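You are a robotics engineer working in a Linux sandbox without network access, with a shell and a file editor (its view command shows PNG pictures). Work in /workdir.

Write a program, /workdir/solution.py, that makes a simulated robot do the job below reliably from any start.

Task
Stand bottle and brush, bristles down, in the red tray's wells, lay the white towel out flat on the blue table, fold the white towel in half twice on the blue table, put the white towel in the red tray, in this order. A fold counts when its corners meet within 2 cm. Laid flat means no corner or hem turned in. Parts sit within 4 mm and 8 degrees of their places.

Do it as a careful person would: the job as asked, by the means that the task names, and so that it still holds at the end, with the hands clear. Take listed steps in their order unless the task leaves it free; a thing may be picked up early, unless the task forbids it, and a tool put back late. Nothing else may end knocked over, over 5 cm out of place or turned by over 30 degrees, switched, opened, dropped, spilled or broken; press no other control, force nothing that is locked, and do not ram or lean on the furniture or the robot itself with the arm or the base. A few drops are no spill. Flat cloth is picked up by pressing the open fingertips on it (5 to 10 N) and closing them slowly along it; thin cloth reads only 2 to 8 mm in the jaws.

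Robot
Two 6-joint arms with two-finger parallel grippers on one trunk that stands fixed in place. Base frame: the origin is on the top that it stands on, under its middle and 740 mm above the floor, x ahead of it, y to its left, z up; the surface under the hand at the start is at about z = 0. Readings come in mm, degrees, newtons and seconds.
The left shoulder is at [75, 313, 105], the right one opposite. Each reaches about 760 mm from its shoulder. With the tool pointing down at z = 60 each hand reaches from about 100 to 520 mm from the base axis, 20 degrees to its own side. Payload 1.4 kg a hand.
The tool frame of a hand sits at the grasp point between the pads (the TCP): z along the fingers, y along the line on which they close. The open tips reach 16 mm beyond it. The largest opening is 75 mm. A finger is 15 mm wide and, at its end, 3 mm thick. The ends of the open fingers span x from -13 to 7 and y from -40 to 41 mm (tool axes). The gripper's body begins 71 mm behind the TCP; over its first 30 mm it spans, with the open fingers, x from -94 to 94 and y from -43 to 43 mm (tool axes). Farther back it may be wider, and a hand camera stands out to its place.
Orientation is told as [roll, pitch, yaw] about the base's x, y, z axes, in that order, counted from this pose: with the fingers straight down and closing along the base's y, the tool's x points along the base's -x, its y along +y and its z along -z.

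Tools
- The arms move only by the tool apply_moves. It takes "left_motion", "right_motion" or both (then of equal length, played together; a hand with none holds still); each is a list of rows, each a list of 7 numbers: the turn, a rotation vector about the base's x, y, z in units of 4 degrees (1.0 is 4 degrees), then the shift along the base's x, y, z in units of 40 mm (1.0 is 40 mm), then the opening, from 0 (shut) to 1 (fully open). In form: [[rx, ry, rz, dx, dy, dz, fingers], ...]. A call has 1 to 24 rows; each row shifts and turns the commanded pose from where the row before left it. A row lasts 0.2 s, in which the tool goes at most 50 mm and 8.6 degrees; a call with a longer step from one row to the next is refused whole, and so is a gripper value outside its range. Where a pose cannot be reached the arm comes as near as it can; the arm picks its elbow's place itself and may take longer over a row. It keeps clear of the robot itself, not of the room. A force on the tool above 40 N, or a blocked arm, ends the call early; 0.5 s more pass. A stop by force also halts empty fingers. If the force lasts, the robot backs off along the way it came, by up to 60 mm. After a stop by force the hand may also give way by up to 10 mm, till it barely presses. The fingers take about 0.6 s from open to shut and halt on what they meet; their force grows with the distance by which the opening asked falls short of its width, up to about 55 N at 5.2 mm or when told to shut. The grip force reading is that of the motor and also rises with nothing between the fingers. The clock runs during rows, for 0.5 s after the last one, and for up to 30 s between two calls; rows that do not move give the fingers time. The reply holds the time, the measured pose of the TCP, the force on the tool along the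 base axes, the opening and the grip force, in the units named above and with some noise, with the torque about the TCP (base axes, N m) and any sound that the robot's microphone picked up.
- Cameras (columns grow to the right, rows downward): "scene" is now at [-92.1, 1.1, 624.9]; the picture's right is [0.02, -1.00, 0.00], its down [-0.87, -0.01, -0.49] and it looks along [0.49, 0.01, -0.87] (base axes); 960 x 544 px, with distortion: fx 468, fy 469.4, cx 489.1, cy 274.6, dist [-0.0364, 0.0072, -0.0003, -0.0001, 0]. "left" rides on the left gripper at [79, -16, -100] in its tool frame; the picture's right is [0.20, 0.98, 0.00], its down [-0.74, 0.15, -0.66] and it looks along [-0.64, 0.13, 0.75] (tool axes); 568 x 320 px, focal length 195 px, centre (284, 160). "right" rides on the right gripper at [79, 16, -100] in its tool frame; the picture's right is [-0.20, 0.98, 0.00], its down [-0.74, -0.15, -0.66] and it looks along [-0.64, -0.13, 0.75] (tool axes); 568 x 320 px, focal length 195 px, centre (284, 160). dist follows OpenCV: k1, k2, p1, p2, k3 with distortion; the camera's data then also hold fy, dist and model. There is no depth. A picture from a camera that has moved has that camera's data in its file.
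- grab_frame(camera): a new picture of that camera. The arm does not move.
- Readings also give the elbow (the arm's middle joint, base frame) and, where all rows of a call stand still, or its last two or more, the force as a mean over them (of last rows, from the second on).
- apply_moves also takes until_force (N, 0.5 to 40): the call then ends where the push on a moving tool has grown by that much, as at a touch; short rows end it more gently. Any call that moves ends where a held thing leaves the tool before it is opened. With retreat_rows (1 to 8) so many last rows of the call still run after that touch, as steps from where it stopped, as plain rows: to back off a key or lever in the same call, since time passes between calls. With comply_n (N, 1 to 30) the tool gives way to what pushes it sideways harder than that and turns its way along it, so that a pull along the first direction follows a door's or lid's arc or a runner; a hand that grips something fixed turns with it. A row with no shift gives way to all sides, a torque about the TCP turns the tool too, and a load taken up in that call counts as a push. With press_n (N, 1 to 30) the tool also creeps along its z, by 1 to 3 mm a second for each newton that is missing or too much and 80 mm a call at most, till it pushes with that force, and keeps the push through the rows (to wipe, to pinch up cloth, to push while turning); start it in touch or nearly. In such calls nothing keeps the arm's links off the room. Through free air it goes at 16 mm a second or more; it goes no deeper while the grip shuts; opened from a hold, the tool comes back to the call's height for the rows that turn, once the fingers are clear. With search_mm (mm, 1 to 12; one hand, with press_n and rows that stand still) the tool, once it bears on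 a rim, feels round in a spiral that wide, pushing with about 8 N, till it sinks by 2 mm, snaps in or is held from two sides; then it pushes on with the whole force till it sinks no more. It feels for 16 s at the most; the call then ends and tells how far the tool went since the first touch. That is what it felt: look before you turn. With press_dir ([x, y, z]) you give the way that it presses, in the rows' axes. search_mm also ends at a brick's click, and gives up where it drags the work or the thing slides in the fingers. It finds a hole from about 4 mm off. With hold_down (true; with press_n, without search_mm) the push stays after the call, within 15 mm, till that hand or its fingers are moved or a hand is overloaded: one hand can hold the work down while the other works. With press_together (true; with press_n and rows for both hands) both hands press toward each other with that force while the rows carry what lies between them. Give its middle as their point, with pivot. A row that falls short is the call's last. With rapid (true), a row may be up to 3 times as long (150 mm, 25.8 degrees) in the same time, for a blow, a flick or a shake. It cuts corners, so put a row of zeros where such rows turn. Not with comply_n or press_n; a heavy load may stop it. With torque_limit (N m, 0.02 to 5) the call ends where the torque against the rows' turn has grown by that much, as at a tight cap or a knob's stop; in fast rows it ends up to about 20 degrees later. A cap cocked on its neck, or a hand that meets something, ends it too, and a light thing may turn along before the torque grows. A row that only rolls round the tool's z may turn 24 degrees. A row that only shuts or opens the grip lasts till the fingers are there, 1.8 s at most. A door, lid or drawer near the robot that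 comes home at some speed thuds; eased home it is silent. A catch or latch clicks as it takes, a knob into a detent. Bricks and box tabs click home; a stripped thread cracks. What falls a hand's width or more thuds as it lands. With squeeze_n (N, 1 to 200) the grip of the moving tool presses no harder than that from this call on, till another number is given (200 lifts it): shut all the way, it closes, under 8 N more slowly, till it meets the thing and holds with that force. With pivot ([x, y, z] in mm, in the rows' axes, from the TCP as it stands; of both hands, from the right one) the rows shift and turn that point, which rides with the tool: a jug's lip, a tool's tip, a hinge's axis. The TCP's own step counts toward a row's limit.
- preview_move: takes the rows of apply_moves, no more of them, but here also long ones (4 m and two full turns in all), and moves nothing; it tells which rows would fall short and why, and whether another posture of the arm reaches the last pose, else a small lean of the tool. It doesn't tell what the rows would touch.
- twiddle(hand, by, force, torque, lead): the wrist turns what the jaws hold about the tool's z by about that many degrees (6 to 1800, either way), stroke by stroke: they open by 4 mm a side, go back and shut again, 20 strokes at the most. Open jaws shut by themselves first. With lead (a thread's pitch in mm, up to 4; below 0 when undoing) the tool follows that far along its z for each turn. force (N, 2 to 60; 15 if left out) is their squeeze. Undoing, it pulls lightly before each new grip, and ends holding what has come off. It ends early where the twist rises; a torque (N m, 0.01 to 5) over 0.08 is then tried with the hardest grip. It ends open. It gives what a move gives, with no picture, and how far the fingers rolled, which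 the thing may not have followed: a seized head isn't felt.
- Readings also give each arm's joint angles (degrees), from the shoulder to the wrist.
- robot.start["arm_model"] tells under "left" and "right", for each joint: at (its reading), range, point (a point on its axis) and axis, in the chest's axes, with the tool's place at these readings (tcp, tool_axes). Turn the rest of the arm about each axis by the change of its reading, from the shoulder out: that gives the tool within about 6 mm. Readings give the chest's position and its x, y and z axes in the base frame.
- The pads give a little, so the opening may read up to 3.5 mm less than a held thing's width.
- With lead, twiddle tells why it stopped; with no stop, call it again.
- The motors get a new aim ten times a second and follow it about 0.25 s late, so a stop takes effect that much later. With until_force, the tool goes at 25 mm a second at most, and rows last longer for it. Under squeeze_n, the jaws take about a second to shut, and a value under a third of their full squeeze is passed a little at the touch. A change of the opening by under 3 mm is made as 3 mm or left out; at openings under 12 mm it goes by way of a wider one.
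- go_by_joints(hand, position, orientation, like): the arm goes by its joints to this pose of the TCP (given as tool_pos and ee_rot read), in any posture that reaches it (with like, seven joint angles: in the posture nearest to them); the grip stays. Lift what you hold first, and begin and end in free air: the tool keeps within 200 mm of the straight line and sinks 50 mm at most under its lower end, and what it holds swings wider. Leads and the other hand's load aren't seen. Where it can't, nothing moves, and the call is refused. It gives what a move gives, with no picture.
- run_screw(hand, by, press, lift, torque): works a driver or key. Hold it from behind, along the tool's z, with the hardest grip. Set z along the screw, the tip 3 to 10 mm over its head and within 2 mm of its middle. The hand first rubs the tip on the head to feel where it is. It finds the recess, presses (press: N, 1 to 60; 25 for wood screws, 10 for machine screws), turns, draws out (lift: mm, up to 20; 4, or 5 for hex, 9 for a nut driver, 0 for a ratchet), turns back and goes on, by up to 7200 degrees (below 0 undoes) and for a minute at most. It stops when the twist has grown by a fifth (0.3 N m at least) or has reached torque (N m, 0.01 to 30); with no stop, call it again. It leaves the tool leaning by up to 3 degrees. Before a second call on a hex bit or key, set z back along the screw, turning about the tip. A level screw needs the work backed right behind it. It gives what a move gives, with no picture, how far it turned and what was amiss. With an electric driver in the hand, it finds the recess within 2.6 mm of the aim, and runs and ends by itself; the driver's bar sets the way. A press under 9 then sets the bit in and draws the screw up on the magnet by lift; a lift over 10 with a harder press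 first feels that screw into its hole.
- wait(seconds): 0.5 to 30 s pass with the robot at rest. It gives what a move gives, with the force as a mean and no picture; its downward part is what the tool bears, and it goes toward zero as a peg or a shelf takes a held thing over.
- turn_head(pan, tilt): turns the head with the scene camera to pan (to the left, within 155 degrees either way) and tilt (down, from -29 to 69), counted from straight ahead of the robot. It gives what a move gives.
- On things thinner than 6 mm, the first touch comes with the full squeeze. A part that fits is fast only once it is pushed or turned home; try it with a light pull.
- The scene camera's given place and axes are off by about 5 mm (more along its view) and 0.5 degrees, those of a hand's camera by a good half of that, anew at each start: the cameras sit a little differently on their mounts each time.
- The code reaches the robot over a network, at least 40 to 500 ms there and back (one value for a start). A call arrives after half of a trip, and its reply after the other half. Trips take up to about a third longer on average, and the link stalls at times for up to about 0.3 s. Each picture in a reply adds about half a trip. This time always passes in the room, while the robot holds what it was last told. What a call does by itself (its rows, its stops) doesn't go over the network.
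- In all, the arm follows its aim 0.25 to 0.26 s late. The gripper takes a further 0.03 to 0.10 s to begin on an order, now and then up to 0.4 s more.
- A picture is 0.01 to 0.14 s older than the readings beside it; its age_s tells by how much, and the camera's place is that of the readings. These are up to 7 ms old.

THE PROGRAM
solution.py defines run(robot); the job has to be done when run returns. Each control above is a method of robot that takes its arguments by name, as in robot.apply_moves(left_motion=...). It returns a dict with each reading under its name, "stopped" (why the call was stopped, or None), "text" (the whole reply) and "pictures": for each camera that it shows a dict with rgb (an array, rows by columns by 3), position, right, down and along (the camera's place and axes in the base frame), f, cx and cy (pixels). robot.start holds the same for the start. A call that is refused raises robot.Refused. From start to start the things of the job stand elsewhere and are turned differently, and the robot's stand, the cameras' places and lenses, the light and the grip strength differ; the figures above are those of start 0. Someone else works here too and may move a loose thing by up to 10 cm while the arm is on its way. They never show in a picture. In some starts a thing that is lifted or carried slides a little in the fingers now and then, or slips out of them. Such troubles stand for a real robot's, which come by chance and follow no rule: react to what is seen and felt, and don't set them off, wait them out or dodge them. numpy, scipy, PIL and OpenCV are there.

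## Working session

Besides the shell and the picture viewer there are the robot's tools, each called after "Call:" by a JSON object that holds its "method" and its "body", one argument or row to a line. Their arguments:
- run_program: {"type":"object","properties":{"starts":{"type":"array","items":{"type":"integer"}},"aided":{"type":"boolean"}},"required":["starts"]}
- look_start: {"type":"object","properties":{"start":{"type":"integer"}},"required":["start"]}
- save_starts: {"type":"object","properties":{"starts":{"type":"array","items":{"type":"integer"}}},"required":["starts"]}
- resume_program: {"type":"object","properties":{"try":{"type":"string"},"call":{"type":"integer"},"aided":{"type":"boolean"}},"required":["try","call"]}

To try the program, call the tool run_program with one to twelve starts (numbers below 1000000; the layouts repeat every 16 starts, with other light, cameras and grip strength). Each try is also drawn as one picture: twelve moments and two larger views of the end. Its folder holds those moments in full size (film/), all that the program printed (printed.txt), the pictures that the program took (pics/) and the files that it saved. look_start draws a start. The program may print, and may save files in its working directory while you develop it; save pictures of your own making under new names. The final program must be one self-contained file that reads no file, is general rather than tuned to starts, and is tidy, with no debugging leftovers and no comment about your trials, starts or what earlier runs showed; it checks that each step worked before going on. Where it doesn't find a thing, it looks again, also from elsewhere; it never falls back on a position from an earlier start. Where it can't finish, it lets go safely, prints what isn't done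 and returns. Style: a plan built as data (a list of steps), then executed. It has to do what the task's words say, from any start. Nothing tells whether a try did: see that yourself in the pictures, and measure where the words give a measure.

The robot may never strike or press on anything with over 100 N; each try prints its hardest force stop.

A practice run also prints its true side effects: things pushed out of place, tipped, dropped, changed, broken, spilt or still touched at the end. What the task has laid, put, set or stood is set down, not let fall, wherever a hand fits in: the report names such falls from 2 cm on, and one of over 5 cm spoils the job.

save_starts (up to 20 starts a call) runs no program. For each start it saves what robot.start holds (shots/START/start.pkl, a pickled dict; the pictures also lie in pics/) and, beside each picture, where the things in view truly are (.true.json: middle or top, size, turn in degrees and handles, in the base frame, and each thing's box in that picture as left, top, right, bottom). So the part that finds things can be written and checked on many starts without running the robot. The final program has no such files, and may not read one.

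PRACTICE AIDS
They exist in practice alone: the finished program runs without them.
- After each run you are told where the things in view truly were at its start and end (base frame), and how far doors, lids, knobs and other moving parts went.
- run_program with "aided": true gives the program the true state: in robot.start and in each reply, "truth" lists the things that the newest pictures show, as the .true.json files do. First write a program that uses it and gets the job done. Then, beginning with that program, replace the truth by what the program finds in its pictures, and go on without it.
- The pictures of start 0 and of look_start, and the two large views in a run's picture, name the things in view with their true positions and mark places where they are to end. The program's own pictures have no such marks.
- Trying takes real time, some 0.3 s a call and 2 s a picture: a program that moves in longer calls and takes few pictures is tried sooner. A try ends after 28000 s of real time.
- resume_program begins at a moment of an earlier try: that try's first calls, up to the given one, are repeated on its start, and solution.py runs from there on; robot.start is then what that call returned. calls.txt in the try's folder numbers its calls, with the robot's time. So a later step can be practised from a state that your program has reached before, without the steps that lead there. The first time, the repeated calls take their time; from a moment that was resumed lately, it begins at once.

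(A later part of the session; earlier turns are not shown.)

View /tmp/a.png

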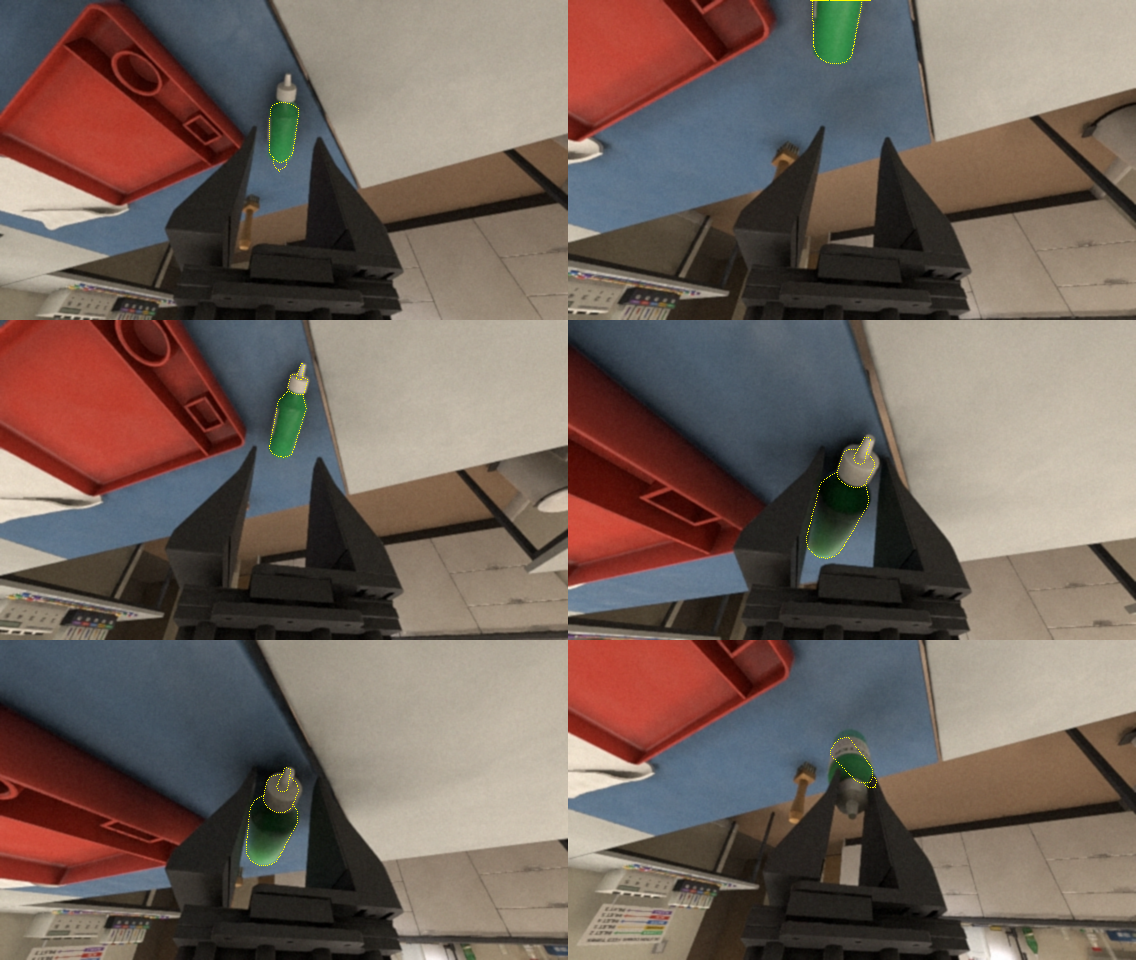

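```bash
cd /workdir && wc -l src/*.py && cat src/a_geom.py src/b_rig.py
```

```text
  130 src/a_geom.py
  143 src/b_rig.py
   68 src/c_view.py
  118 src/d_shapes.py
   99 src/e_find.py
   50 src/f_cell.py
  310 src/g_parts.py
  149 src/h_towel.py
  416 src/i_cloth.py
   72 src/z_plan.py
 1555 total
from collections import namedtuple
from contextlib import suppress

import cv2
import numpy as np
from scipy.optimize import least_squares
from scipy.spatial.transform import Rotation

# All lengths are in mm and all angles in degrees, in the robot's base frame.

HANDS = ("left", "right")
UP = np.array([0.0, 0.0, 1.0])
FINGERS_DOWN = np.diag([-1.0, 1.0, -1.0])
FULL_OPENING = 75.0
BETWEEN_TIPS = np.array([-3.0, 0.0, 16.0])
ARM_FOOT = {"left": np.array([60.0, 300.0, 0.0]), "right": np.array([60.0, -300.0, 0.0])}


class Trouble(Exception):
    """A step did not go as it should."""


# ---------------------------------------------------------------- geometry

def at_height(p, z):
    return np.array([p[0], p[1], z], float)


def span(v):
    """Level length of a vector."""
    return float(np.hypot(v[0], v[1]))


def level(v):
    """Level unit vector along v."""
    return at_height(v, 0) / max(span(v), 1e-9)


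def left_of(v):
    return np.array([-v[1], v[0], 0.0])


def bearing(v):
    return float(np.degrees(np.arctan2(v[1], v[0])))


def heading(angle):
    return np.array([np.cos(np.radians(angle)), np.sin(np.radians(angle)), 0.0])


def wrapped(angle, period=360.0):
    return (angle + period / 2) % period - period / 2


def turn(vector):
    return Rotation.from_rotvec(vector, degrees=True).as_matrix()


def turn_between(start, end):
    return Rotation.from_matrix(end @ start.T).as_rotvec(degrees=True)


def facing(yaw):
    """Fingers straight down, the hand's camera looking along the bearing yaw."""
    return turn(UP * yaw) @ FINGERS_DOWN


def yaw_of(rotation):
    return bearing(rotation[:, 1]) - 90


def pointing(rotation, direction, angle):
    """The same tool, leaned so that its fingers point toward a level direction."""
    return turn(-left_of(level(direction)) * angle) @ rotation


def aligning(start, end):
    """The smallest rotation that takes one unit vector to another."""
    axis = np.cross(start, end)
    return turn(axis / max(np.linalg.norm(axis), 1e-9) * np.degrees(np.arccos(np.clip(start @ end, -1, 1))))


def joint_angles(hand, position, rotation):
    """The six joint angles for a tool pose, or None where the arm is too short."""
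    upper, fore = 264.0, 252.3
    tool_x, tool_z = rotation[:, 0], rotation[:, 2]
    knuckle = position - 44.7 * tool_x - 166.0 * tool_z - ARM_FOOT[hand]
    out = level(knuckle)
    pitch = np.arctan2(tool_z @ out, tool_z[2]) % (2 * np.pi)
    wrist = span(knuckle) - 20.0 - 74.1 * np.sin(pitch), knuckle[2] - 105.0 - 74.1 * np.cos(pitch)
    stretch = np.hypot(*wrist)
    if not 60.0 < stretch < 498.0:
        return None
    shoulder = np.arctan2(*wrist) - np.arccos((stretch**2 + upper**2 - fore**2) / (2 * stretch * upper))
    elbow = np.arccos((stretch**2 - upper**2 - fore**2) / (2 * upper * fore)) + np.radians(13.77)
    hinge = np.sin(pitch) * UP - np.cos(pitch) * out
    roll = np.arctan2(np.cross(hinge, tool_x) @ tool_z, -hinge @ tool_x)
    swing = np.arccos(np.clip(-tool_z @ left_of(out), -1, 1))
    return np.degrees([-np.arctan2(out[1], out[0]), shoulder, elbow, pitch - shoulder - elbow, swing, roll])


def reaches(hand, position, rotation):
    angles = joint_angles(hand, position, rotation)
    return angles is not None and bool(np.all(angles > [-140, -80, 5, -82, 10, -114])
                                       and np.all(angles < [165, 110, 168, 82, 170, 114]))


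def leaned(hand, position, rotation, direction=None):
    """The rotation with the least lean (away from the arm's foot, unless told) that reaches, or None."""
    direction = position - ARM_FOOT[hand] if direction is None else direction
    options = (pointing(rotation, direction, angle) for angle in range(80))
    return next((option for option in options if reaches(hand, position, option)), None)


def sag(rotation):
    """How much lower than it reads a hand hangs that has to lean this far to reach out."""
    return 0.44 * np.degrees(np.arccos(np.clip(-rotation[2, 2], -1, 1)))


def within_reach(hand, position, rotation):
    """A rotation near the wanted one with which the hand gets to a position."""
    outward = position - ARM_FOOT[hand]
    easing = turn_between(rotation, pointing(facing(bearing(outward)), outward, 25))
    for share in np.linspace(0, 1, 11):
        found = leaned(hand, position, turn(share * easing) @ rotation)
        if found is not None:
            return found
    raise Trouble(f"the {hand} hand cannot reach {np.round(position)}")



# ---------------------------------------------------------------- the robot

class Rig:
    """The robot, moved from where its readings say that it is."""

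    def __init__(self, robot):
        self.robot = robot
        self.now = robot.start
        self.gap = {hand: self.opening(hand) if self.opening(hand) > 12 else 0.0 for hand in HANDS}

    def position(self, hand):
        return np.array(self.now[hand + "_tool_pos"], float)

    def rotation(self, hand):
        return Rotation.from_euler("xyz", self.now[hand + "_ee_rot"], degrees=True).as_matrix() @ FINGERS_DOWN

    def opening(self, hand):
        return float(self.now[hand + "_opening"])

    def cut_short(self):
        return bool(self.now["stopped"]) or any("out of reach" in key for key in self.now)

    def play(self, steps, **options):
        """Run rows given per hand as (turn, shift, opening); False if they ended early."""
        rows = {hand + "_motion": [[*map(float, np.r_[np.divide(spin, 4), np.divide(shift, 40)]),
                                    float(np.clip(gap / FULL_OPENING, 0, 1))] for spin, shift, gap in own]
                for hand, own in steps.items()}
        for hand, own in steps.items():
            self.gap[hand] = own[-1][2]
        for first in range(0, len(next(iter(rows.values()))), 24):
            self.now = self.robot.apply_moves(**{key: own[first:first + 24] for key, own in rows.items()}, **options)
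            if self.cut_short():
                return False
        return True

    def move(self, paths, pace=35.0, gap=None, **options):
        """Take one or both hands through lists of (position, rotation), leaning where the reach needs it."""
        last = {hand: (self.position(hand), self.rotation(hand)) for hand in paths}
        sent = dict(last)
        steps = {hand: [] for hand in paths}
        for goals in zip(*paths.values()):
            legs = {hand: (np.asarray(p, float) - last[hand][0], turn_between(last[hand][1], r))
                    for hand, (p, r) in zip(paths, goals)}
            count = max(int(np.ceil(max(np.linalg.norm(shift) / pace, np.linalg.norm(spin) / 7.0, 1e-6)))
                        for shift, spin in legs.values())
            for _ in range(count):
                rows = {}
                for hand, (shift, spin) in legs.items():
                    p, r = last[hand] = last[hand][0] + shift / count, turn(spin / count) @ last[hand][1]
                    r = within_reach(hand, p, r)
                    rows[hand] = turn_between(sent[hand][1], r), p - sent[hand][0]
                    sent[hand] = p, r
                parts = max(int(np.linalg.norm(spin) / 8.2) + 1 for spin, _ in rows.values())
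                for hand, (spin, shift) in rows.items():
                    steps[hand] += [(spin / parts, shift / parts, self.gap[hand] if gap is None else gap)] * parts
        return self.play(steps, **options)

    def go(self, hand, position, rotation=None, **options):
        return self.move({hand: [(position, self.rotation(hand) if rotation is None else rotation)]}, **options)

    def shift(self, hands, *steps, **options):
        """Take the hands through the same steps one after the other."""
        return self.move({hand: [(self.position(hand) + way, self.rotation(hand)) for way in np.cumsum(steps, 0)]
                          for hand in hands}, **options)

    def travel(self, goals, height=185.0, gap=None):
        """Rise, swing round the arms' feet clear of all that stands, and come down at (position, rotation)."""
        paths = {}
        for hand, (position, rotation) in goals.items():
            ends = [(self.position(hand), self.rotation(hand)), (np.asarray(position, float), rotation)]
            polar = np.array([[span(p - ARM_FOOT[hand]), bearing(p - ARM_FOOT[hand]),
                               wrapped(yaw_of(r) - bearing(p - ARM_FOOT[hand])), max(p[2], height)] for p, r in ends])
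            paths[hand] = [(at_height(ends[0][0], polar[0, 3]), ends[0][1])]
            for share in np.arange(1, 6) / 5:
                radius, angle, roll, z = polar[0] + share * (polar[1] - polar[0])
                tilt = sum(weight * turn_between(facing(yaw_of(r)), r) @ facing(yaw_of(r))
                           for weight, (_, r) in zip((1 - share, share), ends))
                paths[hand].append((ARM_FOOT[hand] + radius * heading(angle) + z * UP, facing(angle + roll) @ turn(tilt)))
            paths[hand].append(ends[1])
        if not self.move(paths, pace=45, gap=gap):
            raise Trouble("an arm was stopped on its way")

    def nudge(self, shifts, pace=20.0, **options):
        """Shift the hands' commands as they are, without turning the tools."""
        count = int(max(np.linalg.norm(shift) for shift in shifts.values()) / pace) + 1
        return self.play({hand: [(0 * UP, np.divide(shift, count), self.gap[hand])] * count
                          for hand, shift in shifts.items()}, **options)

    def settle(self, goals, within=1.5):
        """Take up what the soft joints trail behind their goals."""
        for _ in range(4):
            misses = {hand: goal - self.position(hand) for hand, goal in goals.items()}
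            misses = {hand: miss for hand, miss in misses.items() if np.linalg.norm(miss) > within}
            if not misses:
                break
            self.nudge(misses)

    def fingertips(self, hand):
        return self.position(hand) + self.rotation(hand) @ BETWEEN_TIPS

    def fingers(self, hands, gap, rows=1, **options):
        return self.play({hand: [(0 * UP, 0 * UP, self.gap[hand] + (gap - self.gap[hand]) * (row + 1) / rows)
                                 for row in range(rows)] for hand in hands}, **options)

    def press(self, hands, force, rows=7, **options):
        self.play({hand: [(0 * UP, 0 * UP, self.gap[hand])] * rows for hand in hands},
                  press_n=force, press_dir=[0, 0, -1], **options)

    def bear_down(self, hand, force, floor=0.0, rows=8):
        """Press until the tool sinks no more, or has come down to a height."""
        for _ in range(8):
            height = self.position(hand)[2]
            self.press([hand], force, rows)
            if self.position(hand)[2] > height - 2 or self.position(hand)[2] < floor:
                break

    def lift_off(self, hands, rise=6.0):
        """Rise out of a press until the tools really move."""
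        goals = {hand: self.position(hand)[2] + rise for hand in hands}
        for _ in range(6):
            low = {hand: UP * (goal - self.position(hand)[2] + 6) for hand, goal in goals.items()
                   if self.position(hand)[2] < goal - 1}
            if not low:
                break
            self.nudge(low)

    def withdraw(self, hands):
        """Open the fingers where they are and rise; an arm that is at a joint's end rises by its joints."""
        for hand in hands:
            self.fingers([hand], 50, rows=2, squeeze_n=200)
            goal = self.position(hand) + 70 * UP
            if not self.go(hand, goal, pace=20) and self.position(hand)[2] < goal[2] - 35:
                rotation = within_reach(hand, goal + 50 * UP, facing(bearing(goal - ARM_FOOT[hand]))) @ FINGERS_DOWN
                with suppress(self.robot.Refused):
                    self.now = self.robot.go_by_joints(
                        hand=hand, position=(goal + 50 * UP).tolist(),
                        orientation=Rotation.from_matrix(rotation).as_euler("xyz", degrees=True).tolist())


def still_holding(rig, hands, thing="towel"):
    if any(rig.opening(hand) < 0.7 for hand in hands):
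        raise Trouble(f"the {thing} is not in the fingers")
```

```bash
cd /workdir && cat src/c_view.py src/d_shapes.py src/e_find.py
```

```text
# ---------------------------------------------------------------- pictures

class View:
    """A picture with its camera's place, its colours taken relative to the blue table's."""

    def __init__(self, picture, shift=0.0):
        self.rgb = cv2.GaussianBlur(np.asarray(picture["rgb"], np.float32), (0, 0), 0.6)
        self.origin = np.array(picture["position"], float) + shift
        self.axes = np.array([picture["right"], picture["down"], picture["along"]], float)
        self.focal = np.array([picture["f"], picture.get("fy", picture["f"])], float)
        self.centre = np.array([picture["cx"], picture["cy"]], float) - 0.5
        self.distortion = np.array(picture.get("dist", np.zeros(5)), float)

        logs = np.log(self.rgb + 4)
        smooth = cv2.blur(logs, (7, 7)).reshape(-1, 3)
        smooth = smooth[(smooth[:, 1] > 3.6) & (smooth[:, 2] - smooth[:, 1] > -0.1)]
        blueness = smooth[:, 2] - smooth[:, 0]
        table = smooth[blueness > max(np.percentile(blueness, 95) - 0.15, 0.1)] if len(smooth) else smooth
        logs -= np.median(table, 0) if len(table) > 500 else np.float32([4.62, 4.79, 4.92])
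        self.red, self.light, self.blue = logs[..., 0] - logs[..., 1], logs[..., 1], logs[..., 2] - logs[..., 1]
        self.colour = np.dstack([self.red, self.blue, 0.4 * self.light])

    def mask(self, kind):
        red, blue, light = self.red, self.blue, self.light
        if kind == "table":
            found = (abs(red - blue) < 0.2) & (abs(red + blue) < 0.25) & (light > -0.9)
        elif kind == "white":
            found = (red - blue > 0.18) & (red - blue < 0.62) & (red > 0) & (red < 0.33) & (light > -0.35)
        elif kind == "red":
            found = (red > 0.6) & (red + blue > 0.25)
        elif kind == "green":
            found = (red < -0.15) & (blue < -0.3)
        else:
            found = (red > 0.25) & (blue < -0.35) & (red + blue < 0.25)
        return found.astype(np.float32)

    def project(self, points):
        local = (np.asarray(points, float) - self.origin) @ self.axes.T
        depth = np.maximum(local[..., 2], 1.0)
        x, y = local[..., 0] / depth, local[..., 1] / depth
        k1, k2, p1, p2, k3 = self.distortion
        r2 = np.minimum(x * x + y * y, 3.0)
        gain = 1 + r2 * (k1 + r2 * (k2 + r2 * k3))
        bent = [x * gain + 2 * p1 * x * y + p2 * (r2 + 2 * x * x), y * gain + 2 * p2 * x * y + p1 * (r2 + 2 * y * y)]
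        return np.stack(bent, -1) * self.focal + self.centre

    def on_plane(self, pixels, z):
        flat = (np.asarray(pixels, float) - self.centre) / self.focal
        straight = cv2.undistortPoints(flat.reshape(-1, 1, 2), np.eye(3), self.distortion).reshape(flat.shape)
        rays = straight @ self.axes[:2] + self.axes[2]
        return self.origin + rays * (z - self.origin[2]) / np.minimum(rays[..., 2:], -1e-3)

    def shows(self, pixels, margin):
        return np.all((pixels > margin) & (pixels < np.array(self.rgb.shape[1::-1]) - margin), -1)


def sample(image, pixels):
    """Interpolated values of an image at a two-dimensional array of pixels; zero outside it."""
    pixels = np.clip(pixels, -1e4, 1e4).astype(np.float32)
    return cv2.remap(image, pixels[..., 0], pixels[..., 1], cv2.INTER_LINEAR)


def grid(low, high, step, z):
    """Points of a level grid, x along the rows and y along the columns."""
    x, y = np.meshgrid(np.arange(low[0], high[0], step), np.arange(low[1], high[1], step))
    return np.dstack([x, y, np.full(x.shape, float(z))])


# ---------------------------------------------------------------- shapes of the hard things

def ring(radius, z, centre=(0, 0), count=24):
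    return np.array([radius * heading(angle) + at_height(centre, z) for angle in np.arange(count) * 360 / count])


def rectangle(half_x, half_y, z, centre=(0, 0)):
    return np.array([[1, 1, 0], [-1, 1, 0], [-1, -1, 0], [1, -1, 0]]) * [half_x, half_y, 0] + at_height(centre, z)


def along_loop(points, pixels, spacing):
    """Evenly spaced points on a closed line, and the line's normals in the picture."""
    sides = np.roll(pixels, -1, 0) - pixels
    lengths = np.clip(np.linalg.norm(sides, axis=1), 1e-6, 1000)
    ends = np.cumsum(lengths)
    marks = np.arange(spacing / 2, ends[-1], spacing)
    side = np.searchsorted(ends, marks)
    rest = ((ends[side] - marks) / lengths[side])[:, None]
    return (points[side] * rest + np.roll(points, -1, 0)[side] * (1 - rest),
            sides[side][:, ::-1] * [1, -1] / lengths[side, None])


class Solid:
    """A thing made of convex pieces, known by its outline."""

    def __init__(self, *pieces):
        self.pieces = [np.vstack(piece) for piece in pieces]

    def edges(self, view, position, rotation):
        hulls = []
        for piece in self.pieces:
            points = piece @ rotation.T + position
            pixels = view.project(points).astype(np.float32)
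            order = cv2.convexHull(pixels, returnPoints=False)[:, 0]
            hulls.append((points[order], pixels[order]))
        hulls.sort(key=lambda hull: np.linalg.norm(hull[0].mean(0) - view.origin))
        edges = []
        for rank, hull in enumerate(hulls):
            points, normals = along_loop(*hull, 2.0)
            free = [all(cv2.pointPolygonTest(nearer, tuple(pixel), False) < 0 for _, nearer in hulls[:rank])
                    for pixel in view.project(points) + 0.7 * normals]
            edges.append((points[free], normals[free]))
        return tuple(map(np.vstack, zip(*edges)))

    @staticmethod
    def contrast(view, strips):
        colour = sample(view.colour, strips)
        step = np.roll(colour, 2, 1) + np.roll(colour, 3, 1) - np.roll(colour, -2, 1) - np.roll(colour, -3, 1)
        return np.linalg.norm(step, axis=2) / 2 * (np.roll(colour[..., 0], 3, 1) < 0.85)


class Ridges:
    """A red thing known by the bright tops of its walls."""

    def __init__(self, *loops):
        self.loops = loops

    def edges(self, view, position, rotation):
        loops = [loop @ rotation.T + position for loop in self.loops]
        loops = [along_loop(loop, loop[:, :2], 3.0) for loop in loops]
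        points, across = map(np.vstack, zip(*loops))
        lengthwise = view.project(points + np.c_[-across[:, 1], across[:, 0], 0 * across[:, 0]]) - view.project(points)
        return points, lengthwise[:, ::-1] * [1, -1] / np.maximum(np.linalg.norm(lengthwise, axis=1), 1e-6)[:, None]

    @staticmethod
    def contrast(view, strips):
        red = sample(view.rgb[..., 0], strips)
        sides = np.maximum(np.roll(red, 5, 1), np.roll(red, -5, 1)) + (np.roll(red, 5, 1) + np.roll(red, -5, 1)) / 2
        return 2 * np.maximum(red - sides / 2, 0) / (red + 10) * (sample(view.red, strips) > 0.5)


BOTTLE = Solid([ring(19, 0), ring(19, 74), ring(8.5, 93)], [ring(10.5, 94), ring(10.5, 108)],
               [ring(3.5, 108), ring(1.8, 124)])
BRUSH = Solid([rectangle(15, 11, 0), rectangle(15, 11, 20)], [rectangle(17, 13, 20), rectangle(17, 13, 32)],
              [ring(7.5, 32), ring(7.5, 62)], [ring(7.5, 62), ring(10.7, 96), ring(7.8, 106)])
FINGER = np.array([[7.7, 0, 10.4], [7.7, 2, 10.4], [-7.3, 0, 10.4], [4.7, 0, -45.6], [4.7, 17, -45.6], [-54.3, 0, -45.6]])
ROUND_WELL, SQUARE_WELL = np.array([-44.8, 131.0, 4.0]), np.array([44.9, 131.0, 4.0])
TRAY = Ridges(np.vstack([ring(11.6, 35, corner)[np.arange(6 * i, 6 * i + 7) % 24]
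                         for i, corner in enumerate(rectangle(86.6, 151.6, 0))]),
              np.array([[-95, 98.6, 32.6], [95, 98.6, 32.6]]),
              ring(21.9, 29.6, ROUND_WELL), rectangle(19.1, 15.1, 23.8, SQUARE_WELL))


def fit_shape(view, shape, position, rotation, pivot, slack, widths=(8, 6, 4, 3, 2, 1.5, 1.5)):
    """Move a shape onto its edges in a picture.

    slack is how far it is expected to be turned about the pivot (degrees) and shifted (mm), per base axis.
    Returns its position, its rotation and the share of its edges that the picture confirms.
    """
    offsets = np.arange(-2 * widths[0] - 3, 2 * widths[0] + 3.1, 0.5)
    change, confirmed = np.zeros(6), 0.0
    for width in widths:
        spin = turn(change[:3])
        points, normals = shape.edges(view, spin @ (position - pivot) + pivot + change[3:], spin @ rotation)
        seen = view.shows(view.project(points), 6)
        points, normals = points[seen], normals[seen]
        if len(points) < 12:
            return position, rotation, 0.0
        pixels = view.project(points)
        contrast = shape.contrast(view, pixels[:, None] + offsets[:, None] * normals[:, None])
        belief = (np.minimum(contrast, 0.3 + 0.3 * contrast) ** 3 * np.exp(-0.5 * (offsets / width) ** 2)
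                  * (abs(offsets) < 2 * widths[0]))
        belief *= abs(offsets - offsets[belief.argmax(1), None]) < 1.6
        found = belief @ offsets / (belief.sum(1) + 1e-12)
        weight = np.clip(contrast[np.arange(len(points)), belief.argmax(1)] / 0.25, 0, 1) ** 2
        moves = [np.cross(np.radians(axis), points - pivot - change[3:]) for axis in np.eye(3)] + list(np.eye(3))
        effect = np.array([np.sum((view.project(points + move) - pixels) * normals, 1) for move in moves]).T
        step = np.zeros(6)
        for _ in range(6):
            trust = weight / (1 + ((found - effect @ step) / (0.3 * width)) ** 2) / (1 + 0.25 * width ** 2)
            step = np.linalg.solve(effect.T @ (effect * trust[:, None]) + np.diag(1 / np.square(slack)),
                                   effect.T @ (trust * found) - change / np.square(slack))
        change += step
        confirmed = float(np.mean(weight * np.exp(-(found - effect @ step) ** 2)))
    spin = turn(change[:3])
    return spin @ (position - pivot) + pivot + change[3:], spin @ rotation, confirmed


# ---------------------------------------------------------------- finding things

# top is the height and the width at which a part is taken when it has fallen over.
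Part = namedtuple("Part", "name shape colour colour_heights yaws grip_height grip_width top height well rim")
PARTS = {"bottle": Part("bottle", BOTTLE, "green", (12, 35, 55, 75), (0,), 66, 37, (102, 21), 124, ROUND_WELL, 29.6),
         "brush": Part("brush", BRUSH, "wood", (26, 42, 58), (0, 45, 90, 135), 90, 19.6, (95, 20), 106, SQUARE_WELL, 23.8)}


def blobs(mask, smallest):
    """The connected patches of a mask, the largest first."""
    _, labels, stats, _ = cv2.connectedComponentsWithStats(mask.astype(np.uint8))
    return [labels == i + 1 for i in np.argsort(-stats[1:, 4]) if stats[i + 1, 4] >= smallest]


def camera_offset(view, position, rotation, opening):
    """How far a hand's camera is from its given place (tool axes), judged by where it sees the fingers."""
    fingers = Solid(*([(FINGER + [0, opening / 2, 0]) * [1, side, 1]] for side in (1, -1)))
    seen, _, confirmed = fit_shape(view, fingers, position, rotation, position, [0.01] * 3 + [3] * 3)
    return rotation.T @ (position - seen) if confirmed > 0.2 else np.zeros(3)


def find_table(view):
    """The blue table's corners with the least and with the greatest x and y."""
    points = grid((0, -900), (900, 900), 2.0, 0)
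    patches = blobs(cv2.medianBlur(sample(view.mask("table"), view.project(points)), 5) > 0.5, 20000)
    if not patches:
        return None
    top = patches[0]
    far = np.percentile([points[0, row, 0].max() for row in top if row.any()], 60)
    sides = np.percentile([points[column, 0, 1][[0, -1]] for column in top.T if column.any()], [15, 85], axis=0)
    return np.array([[0.0, sides[0, 0]], [far, sides[1, 1]]])


def table_area(view, table, margin):
    """The part of a picture that has the blue table behind it, by its colour or by its known place."""
    pixels = grid((0, 0), view.red.shape[::-1], 1, 0)[..., :2]
    area = over_table(view.on_plane(pixels, 0), table, margin).astype(np.uint8)
    patches = blobs(cv2.medianBlur(view.mask("table") * (view.red < view.blue + 0.12), 5), 2500)
    if patches:
        cv2.fillConvexPoly(area, cv2.convexHull(np.argwhere(np.any(patches, 0))[:, ::-1].astype(np.int32)), 1)
    return cv2.erode(area, np.ones((3, 3)))


def over_table(points, table, margin):
    return np.all((points[..., :2] > table[0] + margin) & (points[..., :2] < table[1] - margin), -1)


def find_tray(view):
    """The tray's place and its turn about the upright, from the scene camera."""
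    fits = []
    for patch in blobs(view.mask("red"), 1500)[:1]:
        outline = view.on_plane(np.argwhere(patch)[::3, ::-1], 22)[:, :2]
        middle, sides, angle = cv2.minAreaRect(outline.astype(np.float32))
        middle = at_height(middle, 0)
        for yaw in angle + 90 * (sides[0] > sides[1]) + np.array([0, 180]):
            fits.append(fit_shape(view, TRAY, middle, turn(UP * yaw), middle, [0.3, 0.3, 3, 12, 12, 1],
                                  (10, 8, 6, 4, 3, 2, 1.5, 1.5)))
    if not fits or max(fit[2] for fit in fits) < 0.4:
        return None
    position, rotation, _ = max(fits, key=lambda fit: fit[2])
    return at_height(position, 0), turn(UP * bearing(rotation[:, 0]))


def find_standing(view, part, table, tilt_slack):
    """Foot and rotation of the bottle or the brush where it stands on the table, and how well they fit."""
    mask = view.mask(part.colour) * table_area(view, table, 5 + 15 * tilt_slack)
    fits = []
    for patch in blobs(cv2.morphologyEx(mask.astype(np.uint8), cv2.MORPH_OPEN, np.ones((4, 4))), 16)[:3]:
        for z in part.colour_heights:
            spot = view.on_plane(np.argwhere(patch).mean(0)[::-1], z)
            for yaw in part.yaws:
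                fits.append(fit_shape(view, part.shape, at_height(spot, 0), turn(UP * yaw), at_height(spot, 90),
                                      [tilt_slack, tilt_slack, 25, 15, 15, 2]))
    return max((fit for fit in fits if fit[2] > 0.45 and over_table(fit[0], table, 0)), key=lambda fit: fit[2], default=None)


def find_fallen(view, part, table, tilt_slack, tray):
    """The same for a part that lies flat, even on the next table, or leans on the tray."""
    mask = view.mask(part.colour) * table_area(view, table + [[0, 0], [0, 350]], 5 + 15 * tilt_slack)
    patches = blobs(cv2.morphologyEx(mask.astype(np.uint8), cv2.MORPH_OPEN, np.ones((3, 3))), 30)
    if not patches:
        return None
    pixels = np.argwhere(np.any(patches, 0))[:, ::-1]
    spot = view.on_plane(np.argwhere(patches[0]).mean(0)[::-1], 30)
    pixels = pixels[np.linalg.norm(view.on_plane(pixels, 30) - spot, axis=1) < 100]
    middle, fits = np.array(cv2.minAreaRect(pixels.astype(np.float32))[0]), []
    postures = [(90, 0, tilt_slack + 0.5)]
    if np.all(abs((spot - tray[0]) @ tray[1]) < [165, 230, 100]):
        postures += [(85, 22, 6), (68, 5, 8), (45, 10, 10), (22, 15, 10)]
    for tilt, floor, slack in postures:
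        for angle in range(0, 360, 20):
            for yaw in part.yaws[::2]:
                rotation = turn(left_of(heading(angle)) * tilt) @ turn(UP * (angle + yaw))
                half = np.mean(part.colour_heights) * rotation[:, 2]
                centre = view.on_plane(middle, floor + half[2] + 16 * np.sin(np.radians(tilt)))
                foot, rotation, confirmed = fit_shape(view, part.shape, centre - half, rotation, centre,
                                                      [slack, slack, 10, 10, 10, 2 + slack / 2])
                fits.append((foot, rotation, confirmed - 0.06 * bool(floor)))
    return max((fit for fit in fits if fit[2] > 0.45), key=lambda fit: fit[2], default=None)
```

```bash
cd /workdir && cat src/f_cell.py src/g_parts.py
```

```text
# ---------------------------------------------------------------- the workplace

class Cell:
    """The robot with its cameras, and what it has last seen of the table and the tray."""

    def __init__(self, robot):
        self.robot, self.rig = robot, Rig(robot)
        self.camera_offsets = {hand: camera_offset(View(robot.start["pictures"][hand]), self.rig.position(hand),
                                                   self.rig.rotation(hand), self.rig.opening(hand)) for hand in HANDS}
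        self.table = self.tray = None
        self.head = None
        self.towel_was = None
        self.tray_shift = np.zeros(3)

    def look(self, camera):
        picture = self.robot.grab_frame(camera=camera)["pictures"][camera]
        return View(picture, self.rig.rotation(camera) @ self.camera_offsets[camera] if camera in HANDS else 0.0)

    def park(self, hands=HANDS):
        """Swing the arms out to the sides, where they hide nothing."""
        goals = {hand: (ARM_FOOT[hand] + radius * heading(angle) + 190 * UP, facing(angle))
                 for hand, radius, angle in (("left", 350, 92), ("right", 460, -94)) if hand in hands}
        goals = {hand: goal for hand, goal in goals.items() if span(goal[0] - self.rig.position(hand)) > 30}
        if goals:
            self.rig.travel(goals)

    def survey(self, finder, name, park=True):
        """What finder makes of the scene camera's picture; the head turns elsewhere while it finds nothing."""
        if park:
            self.park()
        for head in ((0, 55), (25, 45), (-25, 45), (0, 66)):
            if head != self.head:
                self.robot.turn_head(pan=head[0], tilt=head[1])
                self.head = head
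            view = self.look("scene")
            if self.table is None:
                self.table = find_table(view)
            self.tray = find_tray(view) or self.tray
            found = finder(view) if self.table is not None and self.tray else None
            if found is not None:
                return found
        raise Trouble(f"the {name} is not to be seen")

    def in_tray(self, point):
        return self.tray[0] + self.tray[1] @ point

    def from_tray(self, points):
        return (points - self.tray[0]) @ self.tray[1]


# ---------------------------------------------------------------- bottle and brush

# Balls (x, y, z, radius) that cover the left hand with its camera, in the tool's axes.
HAND_BALLS = np.array([[x, side * y, z, radius] for side in (1, -1) for x, y, z, radius in (
    (-3, 40, 6, 11), (-8, 44, -18, 15), (-32, 44, -24, 14), (-10, 50, -52, 19), (-45, 50, -52, 19),
    (-78, 50, -58, 17), (-20, 22, -94, 24), (-70, 22, -94, 24))] + [[90, -16, -110, 26], [45, -8, -128, 22]])
SHOULDER_BALLS = np.array([[60, 300, 60, 45], [70, 300, 115, 55]])


def part_balls(part, foot):
    return np.array([[*(foot + UP * z), radius] for z, radius in ((18, 23), (45, 21), (70, 20), (part.height - 12, 13))])


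def clearance(poses, obstacles, held=None):
    """The least gap between the left hand (and a part that it holds upright) and the obstacles along a path."""
    least = 100.0
    for (start, rotation), (end, last_rotation) in zip(poses, poses[1:]):
        for share in np.linspace(0, 1, 12):
            position = start + share * (end - start)
            turned = turn(share * turn_between(rotation, last_rotation)) @ rotation
            if not reaches("left", position, pointing(turned, position - ARM_FOOT["left"], 8)) \
                    and not reaches("left", position, turned):
                return -100.0
            balls = np.c_[HAND_BALLS[:, :3] @ turned.T + position, HAND_BALLS[:, 3]]
            if held:
                balls = np.vstack([balls, part_balls(held, position - UP * held.grip_height)])
            gaps = np.linalg.norm(balls[:, None, :3] - obstacles[:, :3], axis=2) - balls[:, 3:] - obstacles[:, 3]
            least = min(least, gaps.min(initial=least))
    return least


def carrying_path(cell, part, start, rotation, part_yaw, obstacles):
    """The clearest way from a grip to just over the part's well, and its clearance.

    It runs high enough for a part that slides down in the fingers to pass over the tray's wall.
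    """
    goal = cell.in_tray(part.well) + UP * (part.grip_height + 38)
    yaw = yaw_of(rotation)
    if len(part.yaws) > 1:
        fitting = wrapped(bearing(cell.tray[1][:, 0]) - part_yaw, 180)
        spins = [fitting, fitting - 180 * np.sign(fitting)]
    else:
        spins = [bearing(goal - ARM_FOOT["left"]) + side - yaw for side in (0, 35, -35, 55, -55)]
    best = -np.inf, None, None
    for spin in spins:
        end = turn(UP * spin) @ rotation
        for rise, back, aside in ((85, 0, 0), (85, 80, 0), (85, 80, 70), (85, 80, -70), (145, 80, 0)):
            lifted = start + UP * rise
            via = lifted - back * heading(yaw) + aside * heading(yaw + 90)
            over = at_height(goal, lifted[2])
            path = [(start, rotation), (start + UP * 85, rotation), (via, rotation),
                    ((via + over) / 2, turn(UP * spin / 2) @ rotation), (over, end), (goal, end)]
            gap = clearance(path + [(goal - UP * 38, end)], obstacles, part)
            merit = min(gap, 18) - (rise + back + abs(aside)) / 60 - abs(spin) / 90
            if merit > best[0]:
                best = merit, path[1:], gap
    return best[1:]


def choose_grip(cell, part, foot, part_yaw, obstacles):
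    """A hand rotation that reaches the part and its well and keeps clear of the other part."""
    point = foot + UP * part.grip_height
    radial = bearing(point - ARM_FOOT["left"])
    best = -np.inf, None
    for aside in (0, 25, -25, 50, -50):
        upright = facing(radial + aside)
        least = next((lean for lean in range(10, 60, 3)
                      if reaches("left", point + UP * 25, pointing(upright, heading(radial + aside), lean))), None)
        for lean in (max(least, 20), least) if least else ():
            rotation = pointing(upright, heading(radial + aside), lean)
            gap = min(clearance([(point - 85 * rotation[:, 2], rotation), (point, rotation)], obstacles),
                      carrying_path(cell, part, point, rotation, part_yaw, obstacles)[1])
            if min(gap, 15) > best[0]:
                best = min(gap, 15), rotation
            if gap >= 15:
                return rotation
    if best[0] < 0:
        raise Trouble(f"no hand fits to the {part.name}")
    return best[1]


def grip_from_above(foot, axis, top):
    """A hand rotation that closes across a fallen part's top and reaches on to above its foot."""
    points, options = (foot + axis * top, foot + UP * (top + 40)), []
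    for yaw in bearing(axis), bearing(-axis):
        rotations = [leaned("left", point, pointing(facing(yaw), heading(yaw), 8)) for point in points]
        if all(rotation is not None for rotation in rotations):
            options.append(rotations[0])
    if not options:
        raise Trouble("it lies out of reach")
    return min(options, key=lambda rotation: rotation[2, 2])


def find_part(cell, view, part, tilt_slack):
    """Foot and rotation of a part, whether it stands or has fallen."""
    standing = find_standing(view, part, cell.table, tilt_slack)
    fallen = None if standing and standing[2] > 0.65 else find_fallen(view, part, cell.table, tilt_slack, cell.tray)
    best = fallen if fallen and (not standing or fallen[2] > standing[2] + 0.06) else standing
    NOTE('find', part.name, standing and round(standing[2], 2), fallen and (round(fallen[2], 2), fallen[0], fallen[1][:, 2] * 100))  #D
    return best and best[:2]


def has_fallen(foot, rotation):
    return rotation[2, 2] < 0.97 or foot[2] > 20


def refit_part(view, part, foot, rotation, swings=()):
    """The part near where it was thought to be; it may have slid a little, or swung by one of these turns."""
    pivot = foot + rotation[:, 2] * part.grip_height
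    across = view.axes[0]
    starts = [(0 * UP, -slide * rotation[:, 2]) for slide in (0, 9, 22, 35, 48)]
    starts += [(swing, 0 * UP) for swing in (9 * across, -9 * across, *swings)]
    fits = [fit_shape(view, part.shape, pivot + shift + turn(spin) @ (foot - pivot), turn(spin) @ rotation,
                      pivot + shift, [3, 3, 5, 3, 3, 3], (6, 4, 3, 2, 1.5, 1.5)) for spin, shift in starts]
    best = max(fits, key=lambda fit: fit[2])
    best = fits[0] if fits[0][2] > best[2] - 0.06 else best
    if best[2] < 0.35:
        raise Trouble(f"the {part.name} is not where it should be")
    return best[:2]


def refit_tray(cell, view, last):
    """The tray as the left hand's camera sees it, sought from where it last saw it and round its known place."""
    guesses = [last] + [(cell.tray[0] + shift, cell.tray[1]) for shift in [*ring(12, 0, count=5), *ring(25, 0, count=8)]]
    fits = [fit_shape(view, TRAY, *guess, cell.rig.position("left"), [4, 4, 4, 8, 8, 5], (14, 10, 8, 6, 4, 3, 2, 1.5, 1.5))
            for guess in guesses]
    wells = (ROUND_WELL + SQUARE_WELL) / 2
    strays = [span(fit[0] + fit[1] @ wells - cell.in_tray(wells)) for fit in fits]
    (position, rotation, confirmed), stray = max(zip(fits, strays), key=lambda pair: pair[0][2] - pair[1] / 200)
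    NOTE('tray fit', round(confirmed, 2), round(stray, 1))  #D
    if confirmed < 0.3 or stray > 40:
        raise Trouble("the tray is not where it was")
    return position, rotation


def settle_quarter_turn(part, sightings):
    """The last sighting's rotation, or that turned by a quarter where all the pictures together fit it better."""
    options = [turn(UP * yaw) for yaw in ((0, 90) if len(part.yaws) > 1 else (0,))]
    scores = [sum(fit_shape(view, part.shape, foot, rotation @ option, foot + rotation[:, 2] * part.grip_height,
                            [2, 2, 8, 3, 3, 3], (4, 3, 2, 1.5, 1.5))[2] for view, foot, rotation in sightings)
              for option in options]
    NOTE('quarter', np.round(scores, 2).tolist())  #D
    return sightings[-1][2] @ options[int(np.argmax(scores))]


def approach_part(cell, part, foot, rotation, obstacles):
    """Hover before the part until the hand's camera finds it where it was expected; gives that sighting."""
    for _ in range(4):
        if has_fallen(foot, rotation):
            grip, height, back, gap = grip_from_above(foot, rotation[:, 2], part.top[0]), part.top[0], 125, 42
        else:
            grip = choose_grip(cell, part, foot, bearing(rotation[:, 0]), obstacles)
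            height, back, gap = part.grip_height, 85, FULL_OPENING
        cell.rig.travel({"left": (foot + rotation[:, 2] * height - back * grip[:, 2], grip)}, gap=gap)
        view = cell.look("left")
        seen = find_part(cell, view, part, 3.0)
        if seen is None:
            break
        if span(seen[0] - foot) < 30 and seen[1][:, 2] @ rotation[:, 2] > 0.9 and has_fallen(*seen) == has_fallen(foot, rotation):
            return view, *seen
        foot, rotation = seen
    raise Trouble(f"the {part.name} is no longer there")


def straddle_part(cell, part, sighting, above=0.0):
    """Bring the open fingers squarely to both sides of the part; gives its foot and rotation."""
    rig, sightings = cell.rig, [sighting]
    for _ in range(5):
        _, foot, rotation = sightings[-1]
        axis, point = rotation[:, 2], foot + rotation[:, 2] * part.grip_height + above * UP
        closing = rig.rotation("left")[:, 1]
        miss = rig.rotation("left").T @ (point - rig.position("left"))
        NOTE('straddle', miss, round(closing @ axis, 2))  #D
        if np.all(abs(miss) < ([2.5, 1.5, 2.5] if above else [3.5, 1.5, 4])) and abs(closing @ axis) < 0.05:
            break
        square = np.cross(np.cross(axis, closing), axis)
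        rig.go("left", point, aligning(closing, square / np.linalg.norm(square)) @ rig.rotation("left"), pace=20)
        rig.settle({"left": point}, 1.0)
        view = cell.look("left")
        sightings.append((view, *refit_part(view, part, foot, rotation)))
    return sightings[-1][1], settle_quarter_turn(part, sightings)


def swing_upright(cell, part, rotation):
    """Raise a fallen part by its top, so lightly held that it swings down under the fingers; gives its foot and rotation."""
    rig, axis = cell.rig, rotation[:, 2]
    rig.fingers(["left"], 0, rows=8, squeeze_n=3)
    start, tool = rig.position("left"), rig.rotation("left")
    raising = turn_between(np.eye(3), aligning(axis, UP))
    easing = turn_between(tool, pointing(facing(yaw_of(tool)), heading(yaw_of(tool)), 20))
    path = [(start + (turn(share * raising) @ axis - axis) * part.grip_height + UP * share * 10, turn(share * easing) @ tool)
            for share in np.arange(1, 7) / 6]
    rig.move({"left": path + [(path[-1][0] + 30 * UP, path[-1][1])]}, pace=10)
    SHOW('swung', ['left'])  #D
    rig.fingers(["left"], 0, rows=4, squeeze_n=200)
    still_holding(rig, ["left"], part.name)
    rotation = rig.rotation("left") @ tool.T @ rotation
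    raising = turn_between(np.eye(3), aligning(rotation[:, 2], UP))
    foot, rotation = refit_part(cell.look("left"), part, rig.position("left") - UP * part.grip_height, turn(raising) @ rotation,
                                [-share * raising for share in (0.15, 0.3, 0.45, 0.6)])
    NOTE('hangs', foot, rotation[:, 2] * 100)  #D
    if rotation[2, 2] < 0.8:
        raise Trouble(f"the {part.name} does not hang straight")
    return foot, rotation


def grasp_part(cell, part, sighting):
    """Take the part, upright; gives the part with the grip that holds it, and its foot and rotation in the tool's axes."""
    rig = cell.rig
    if has_fallen(*sighting[1:]):
        part = part._replace(grip_height=part.top[0], grip_width=part.top[1])
        foot, rotation = swing_upright(cell, part, straddle_part(cell, part, sighting, above=2.0)[1])
    else:
        foot, rotation = straddle_part(cell, part, sighting)
        rig.fingers(["left"], part.grip_width + 12)
        rig.fingers(["left"], 0, rows=4, squeeze_n=200)
        rig.fingers(["left"], 0, rows=3)
        if abs(rig.opening("left") - part.grip_width) > 3:
            raise Trouble(f"the {part.name} does not sit straight in the fingers")
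        foot, rotation = refit_part(cell.look("left"), part, foot, rotation)
    return part, (rig.rotation("left").T @ (foot - rig.position("left")), rig.rotation("left").T @ rotation)


def carry_part(rig, part, path):
    """Follow a path; a part that has slid in the fingers and was caught again is carried on."""
    for pose in path:
        arrived = rig.go("left", *pose, pace=30)
        still_holding(rig, ["left"], part.name)
        if not arrived and not ("left the tool" in str(rig.now["stopped"]) and rig.go("left", *pose, pace=30)):
            raise Trouble(f"the {part.name} was stopped on its way")


def seat_part(cell, part, held):
    """Lower the held part into its well, guided by the hand's camera."""
    rig, (origin, tray), on_rim, presses = cell.rig, cell.tray, False, 0
    for _ in range(12):
        still_holding(rig, ["left"], part.name)
        view, hand, tool = cell.look("left"), rig.position("left"), rig.rotation("left")
        origin, tray = refit_tray(cell, view, (origin, tray))
        foot, rotation = refit_part(view, part, hand + tool @ held[0], tool @ held[1])
        height = (foot - origin) @ tray[:, 2]
        if on_rim and abs(height - part.rim) < 6:
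            ray = foot - view.origin
            foot = foot + ray * (part.rim - height) / (ray @ tray[:, 2])
        held = tool.T @ (foot - hand), tool.T @ rotation

        to_base = cell.tray[1] @ tray.T
        tilt = turn_between(np.eye(3), aligning(to_base @ rotation[:, 2], UP))
        twist = -wrapped(bearing(tray.T @ rotation[:, 0]), 180) if len(part.yaws) > 1 else 0.0
        spin = tilt * (np.linalg.norm(tilt) > 6) + UP * twist * (abs(twist) > 3)
        miss = to_base @ (origin + tray @ at_height(part.well, part.rim + 4) - foot)
        NOTE('seat', part.name, presses, on_rim, round(height, 1), miss, tilt, round(twist, 1))  #D
        if on_rim:
            rig.lift_off(["left"], 4)
        lever = to_base @ (hand - foot)
        goal = hand + miss + turn(spin) @ lever - lever
        if spin.any():
            rig.go("left", goal, turn(spin) @ tool, pace=15)
        rig.settle({"left": goal}, 0.8)
        on_rim = not spin.any() and span(miss) < (8 if on_rim else 3.5)
        if on_rim:
            height, presses = rig.position("left")[2], presses + 1
            if presses > 2:
                rig.press(["left"], 5, rows=8, search_mm=5)
                NOTE('search', rig.now['text'][:400])  #D
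            rig.bear_down("left", 5)
            NOTE('sunk', height - rig.position("left")[2])  #D
            if height - rig.position("left")[2] > part.rim - 9:
                return
    raise Trouble(f"the {part.name} does not go into its well")


def standing_in_well(cell, view, part):
    foot = cell.in_tray(part.well)
    seen, rotation, confirmed = fit_shape(view, part.shape, foot, cell.tray[1], foot, [2, 2, 2, 3, 3, 2], (3, 2, 1.5, 1.5))
    NOTE('in well', part.name, seen - foot, round(confirmed, 2))  #D
    return confirmed > 0.4 and np.linalg.norm(seen - foot) < 8 and rotation[2, 2] > 0.99


def stand_part(cell, name):
    rig, part = cell.rig, PARTS[name]
    other, = (other for other in PARTS.values() if other is not part)

    def locate(view):
        found = find_part(cell, view, part, 0.3)
        return found and (found, find_standing(view, other, cell.table, 0.3))

    found, standing = cell.survey(locate, name)
    obstacles = np.vstack([SHOULDER_BALLS, part_balls(other, standing[0] if standing else cell.in_tray(other.well))])
    part, held = grasp_part(cell, part, approach_part(cell, part, *found, obstacles))
    path, _ = carrying_path(cell, part, at_height(rig.position("left"), part.grip_height), rig.rotation("left"),
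                            bearing(rig.rotation("left") @ held[1][:, 0]), obstacles)
    carry_part(rig, part, path[:-1])
    if rig.opening("left") > part.grip_width - 4:
        carry_part(rig, part, path[-1:])
    try:
        seat_part(cell, part, held)
    except Trouble:
        carry_part(rig, part, path[-2::-1])
        raise
    cell.tray_shift = at_height(rig.position("left") - cell.in_tray(part.well), 0)
    NOTE('tray shift', cell.tray_shift)  #D
    rig.fingers(["left"], part.grip_width + 22, rows=2, squeeze_n=200)
    rig.go("left", rig.position("left") - 85 * rig.rotation("left")[:, 2], pace=20)


def part_stands(cell, name):
    return cell.survey(lambda view: standing_in_well(cell, view, PARTS[name]), "tray")
```

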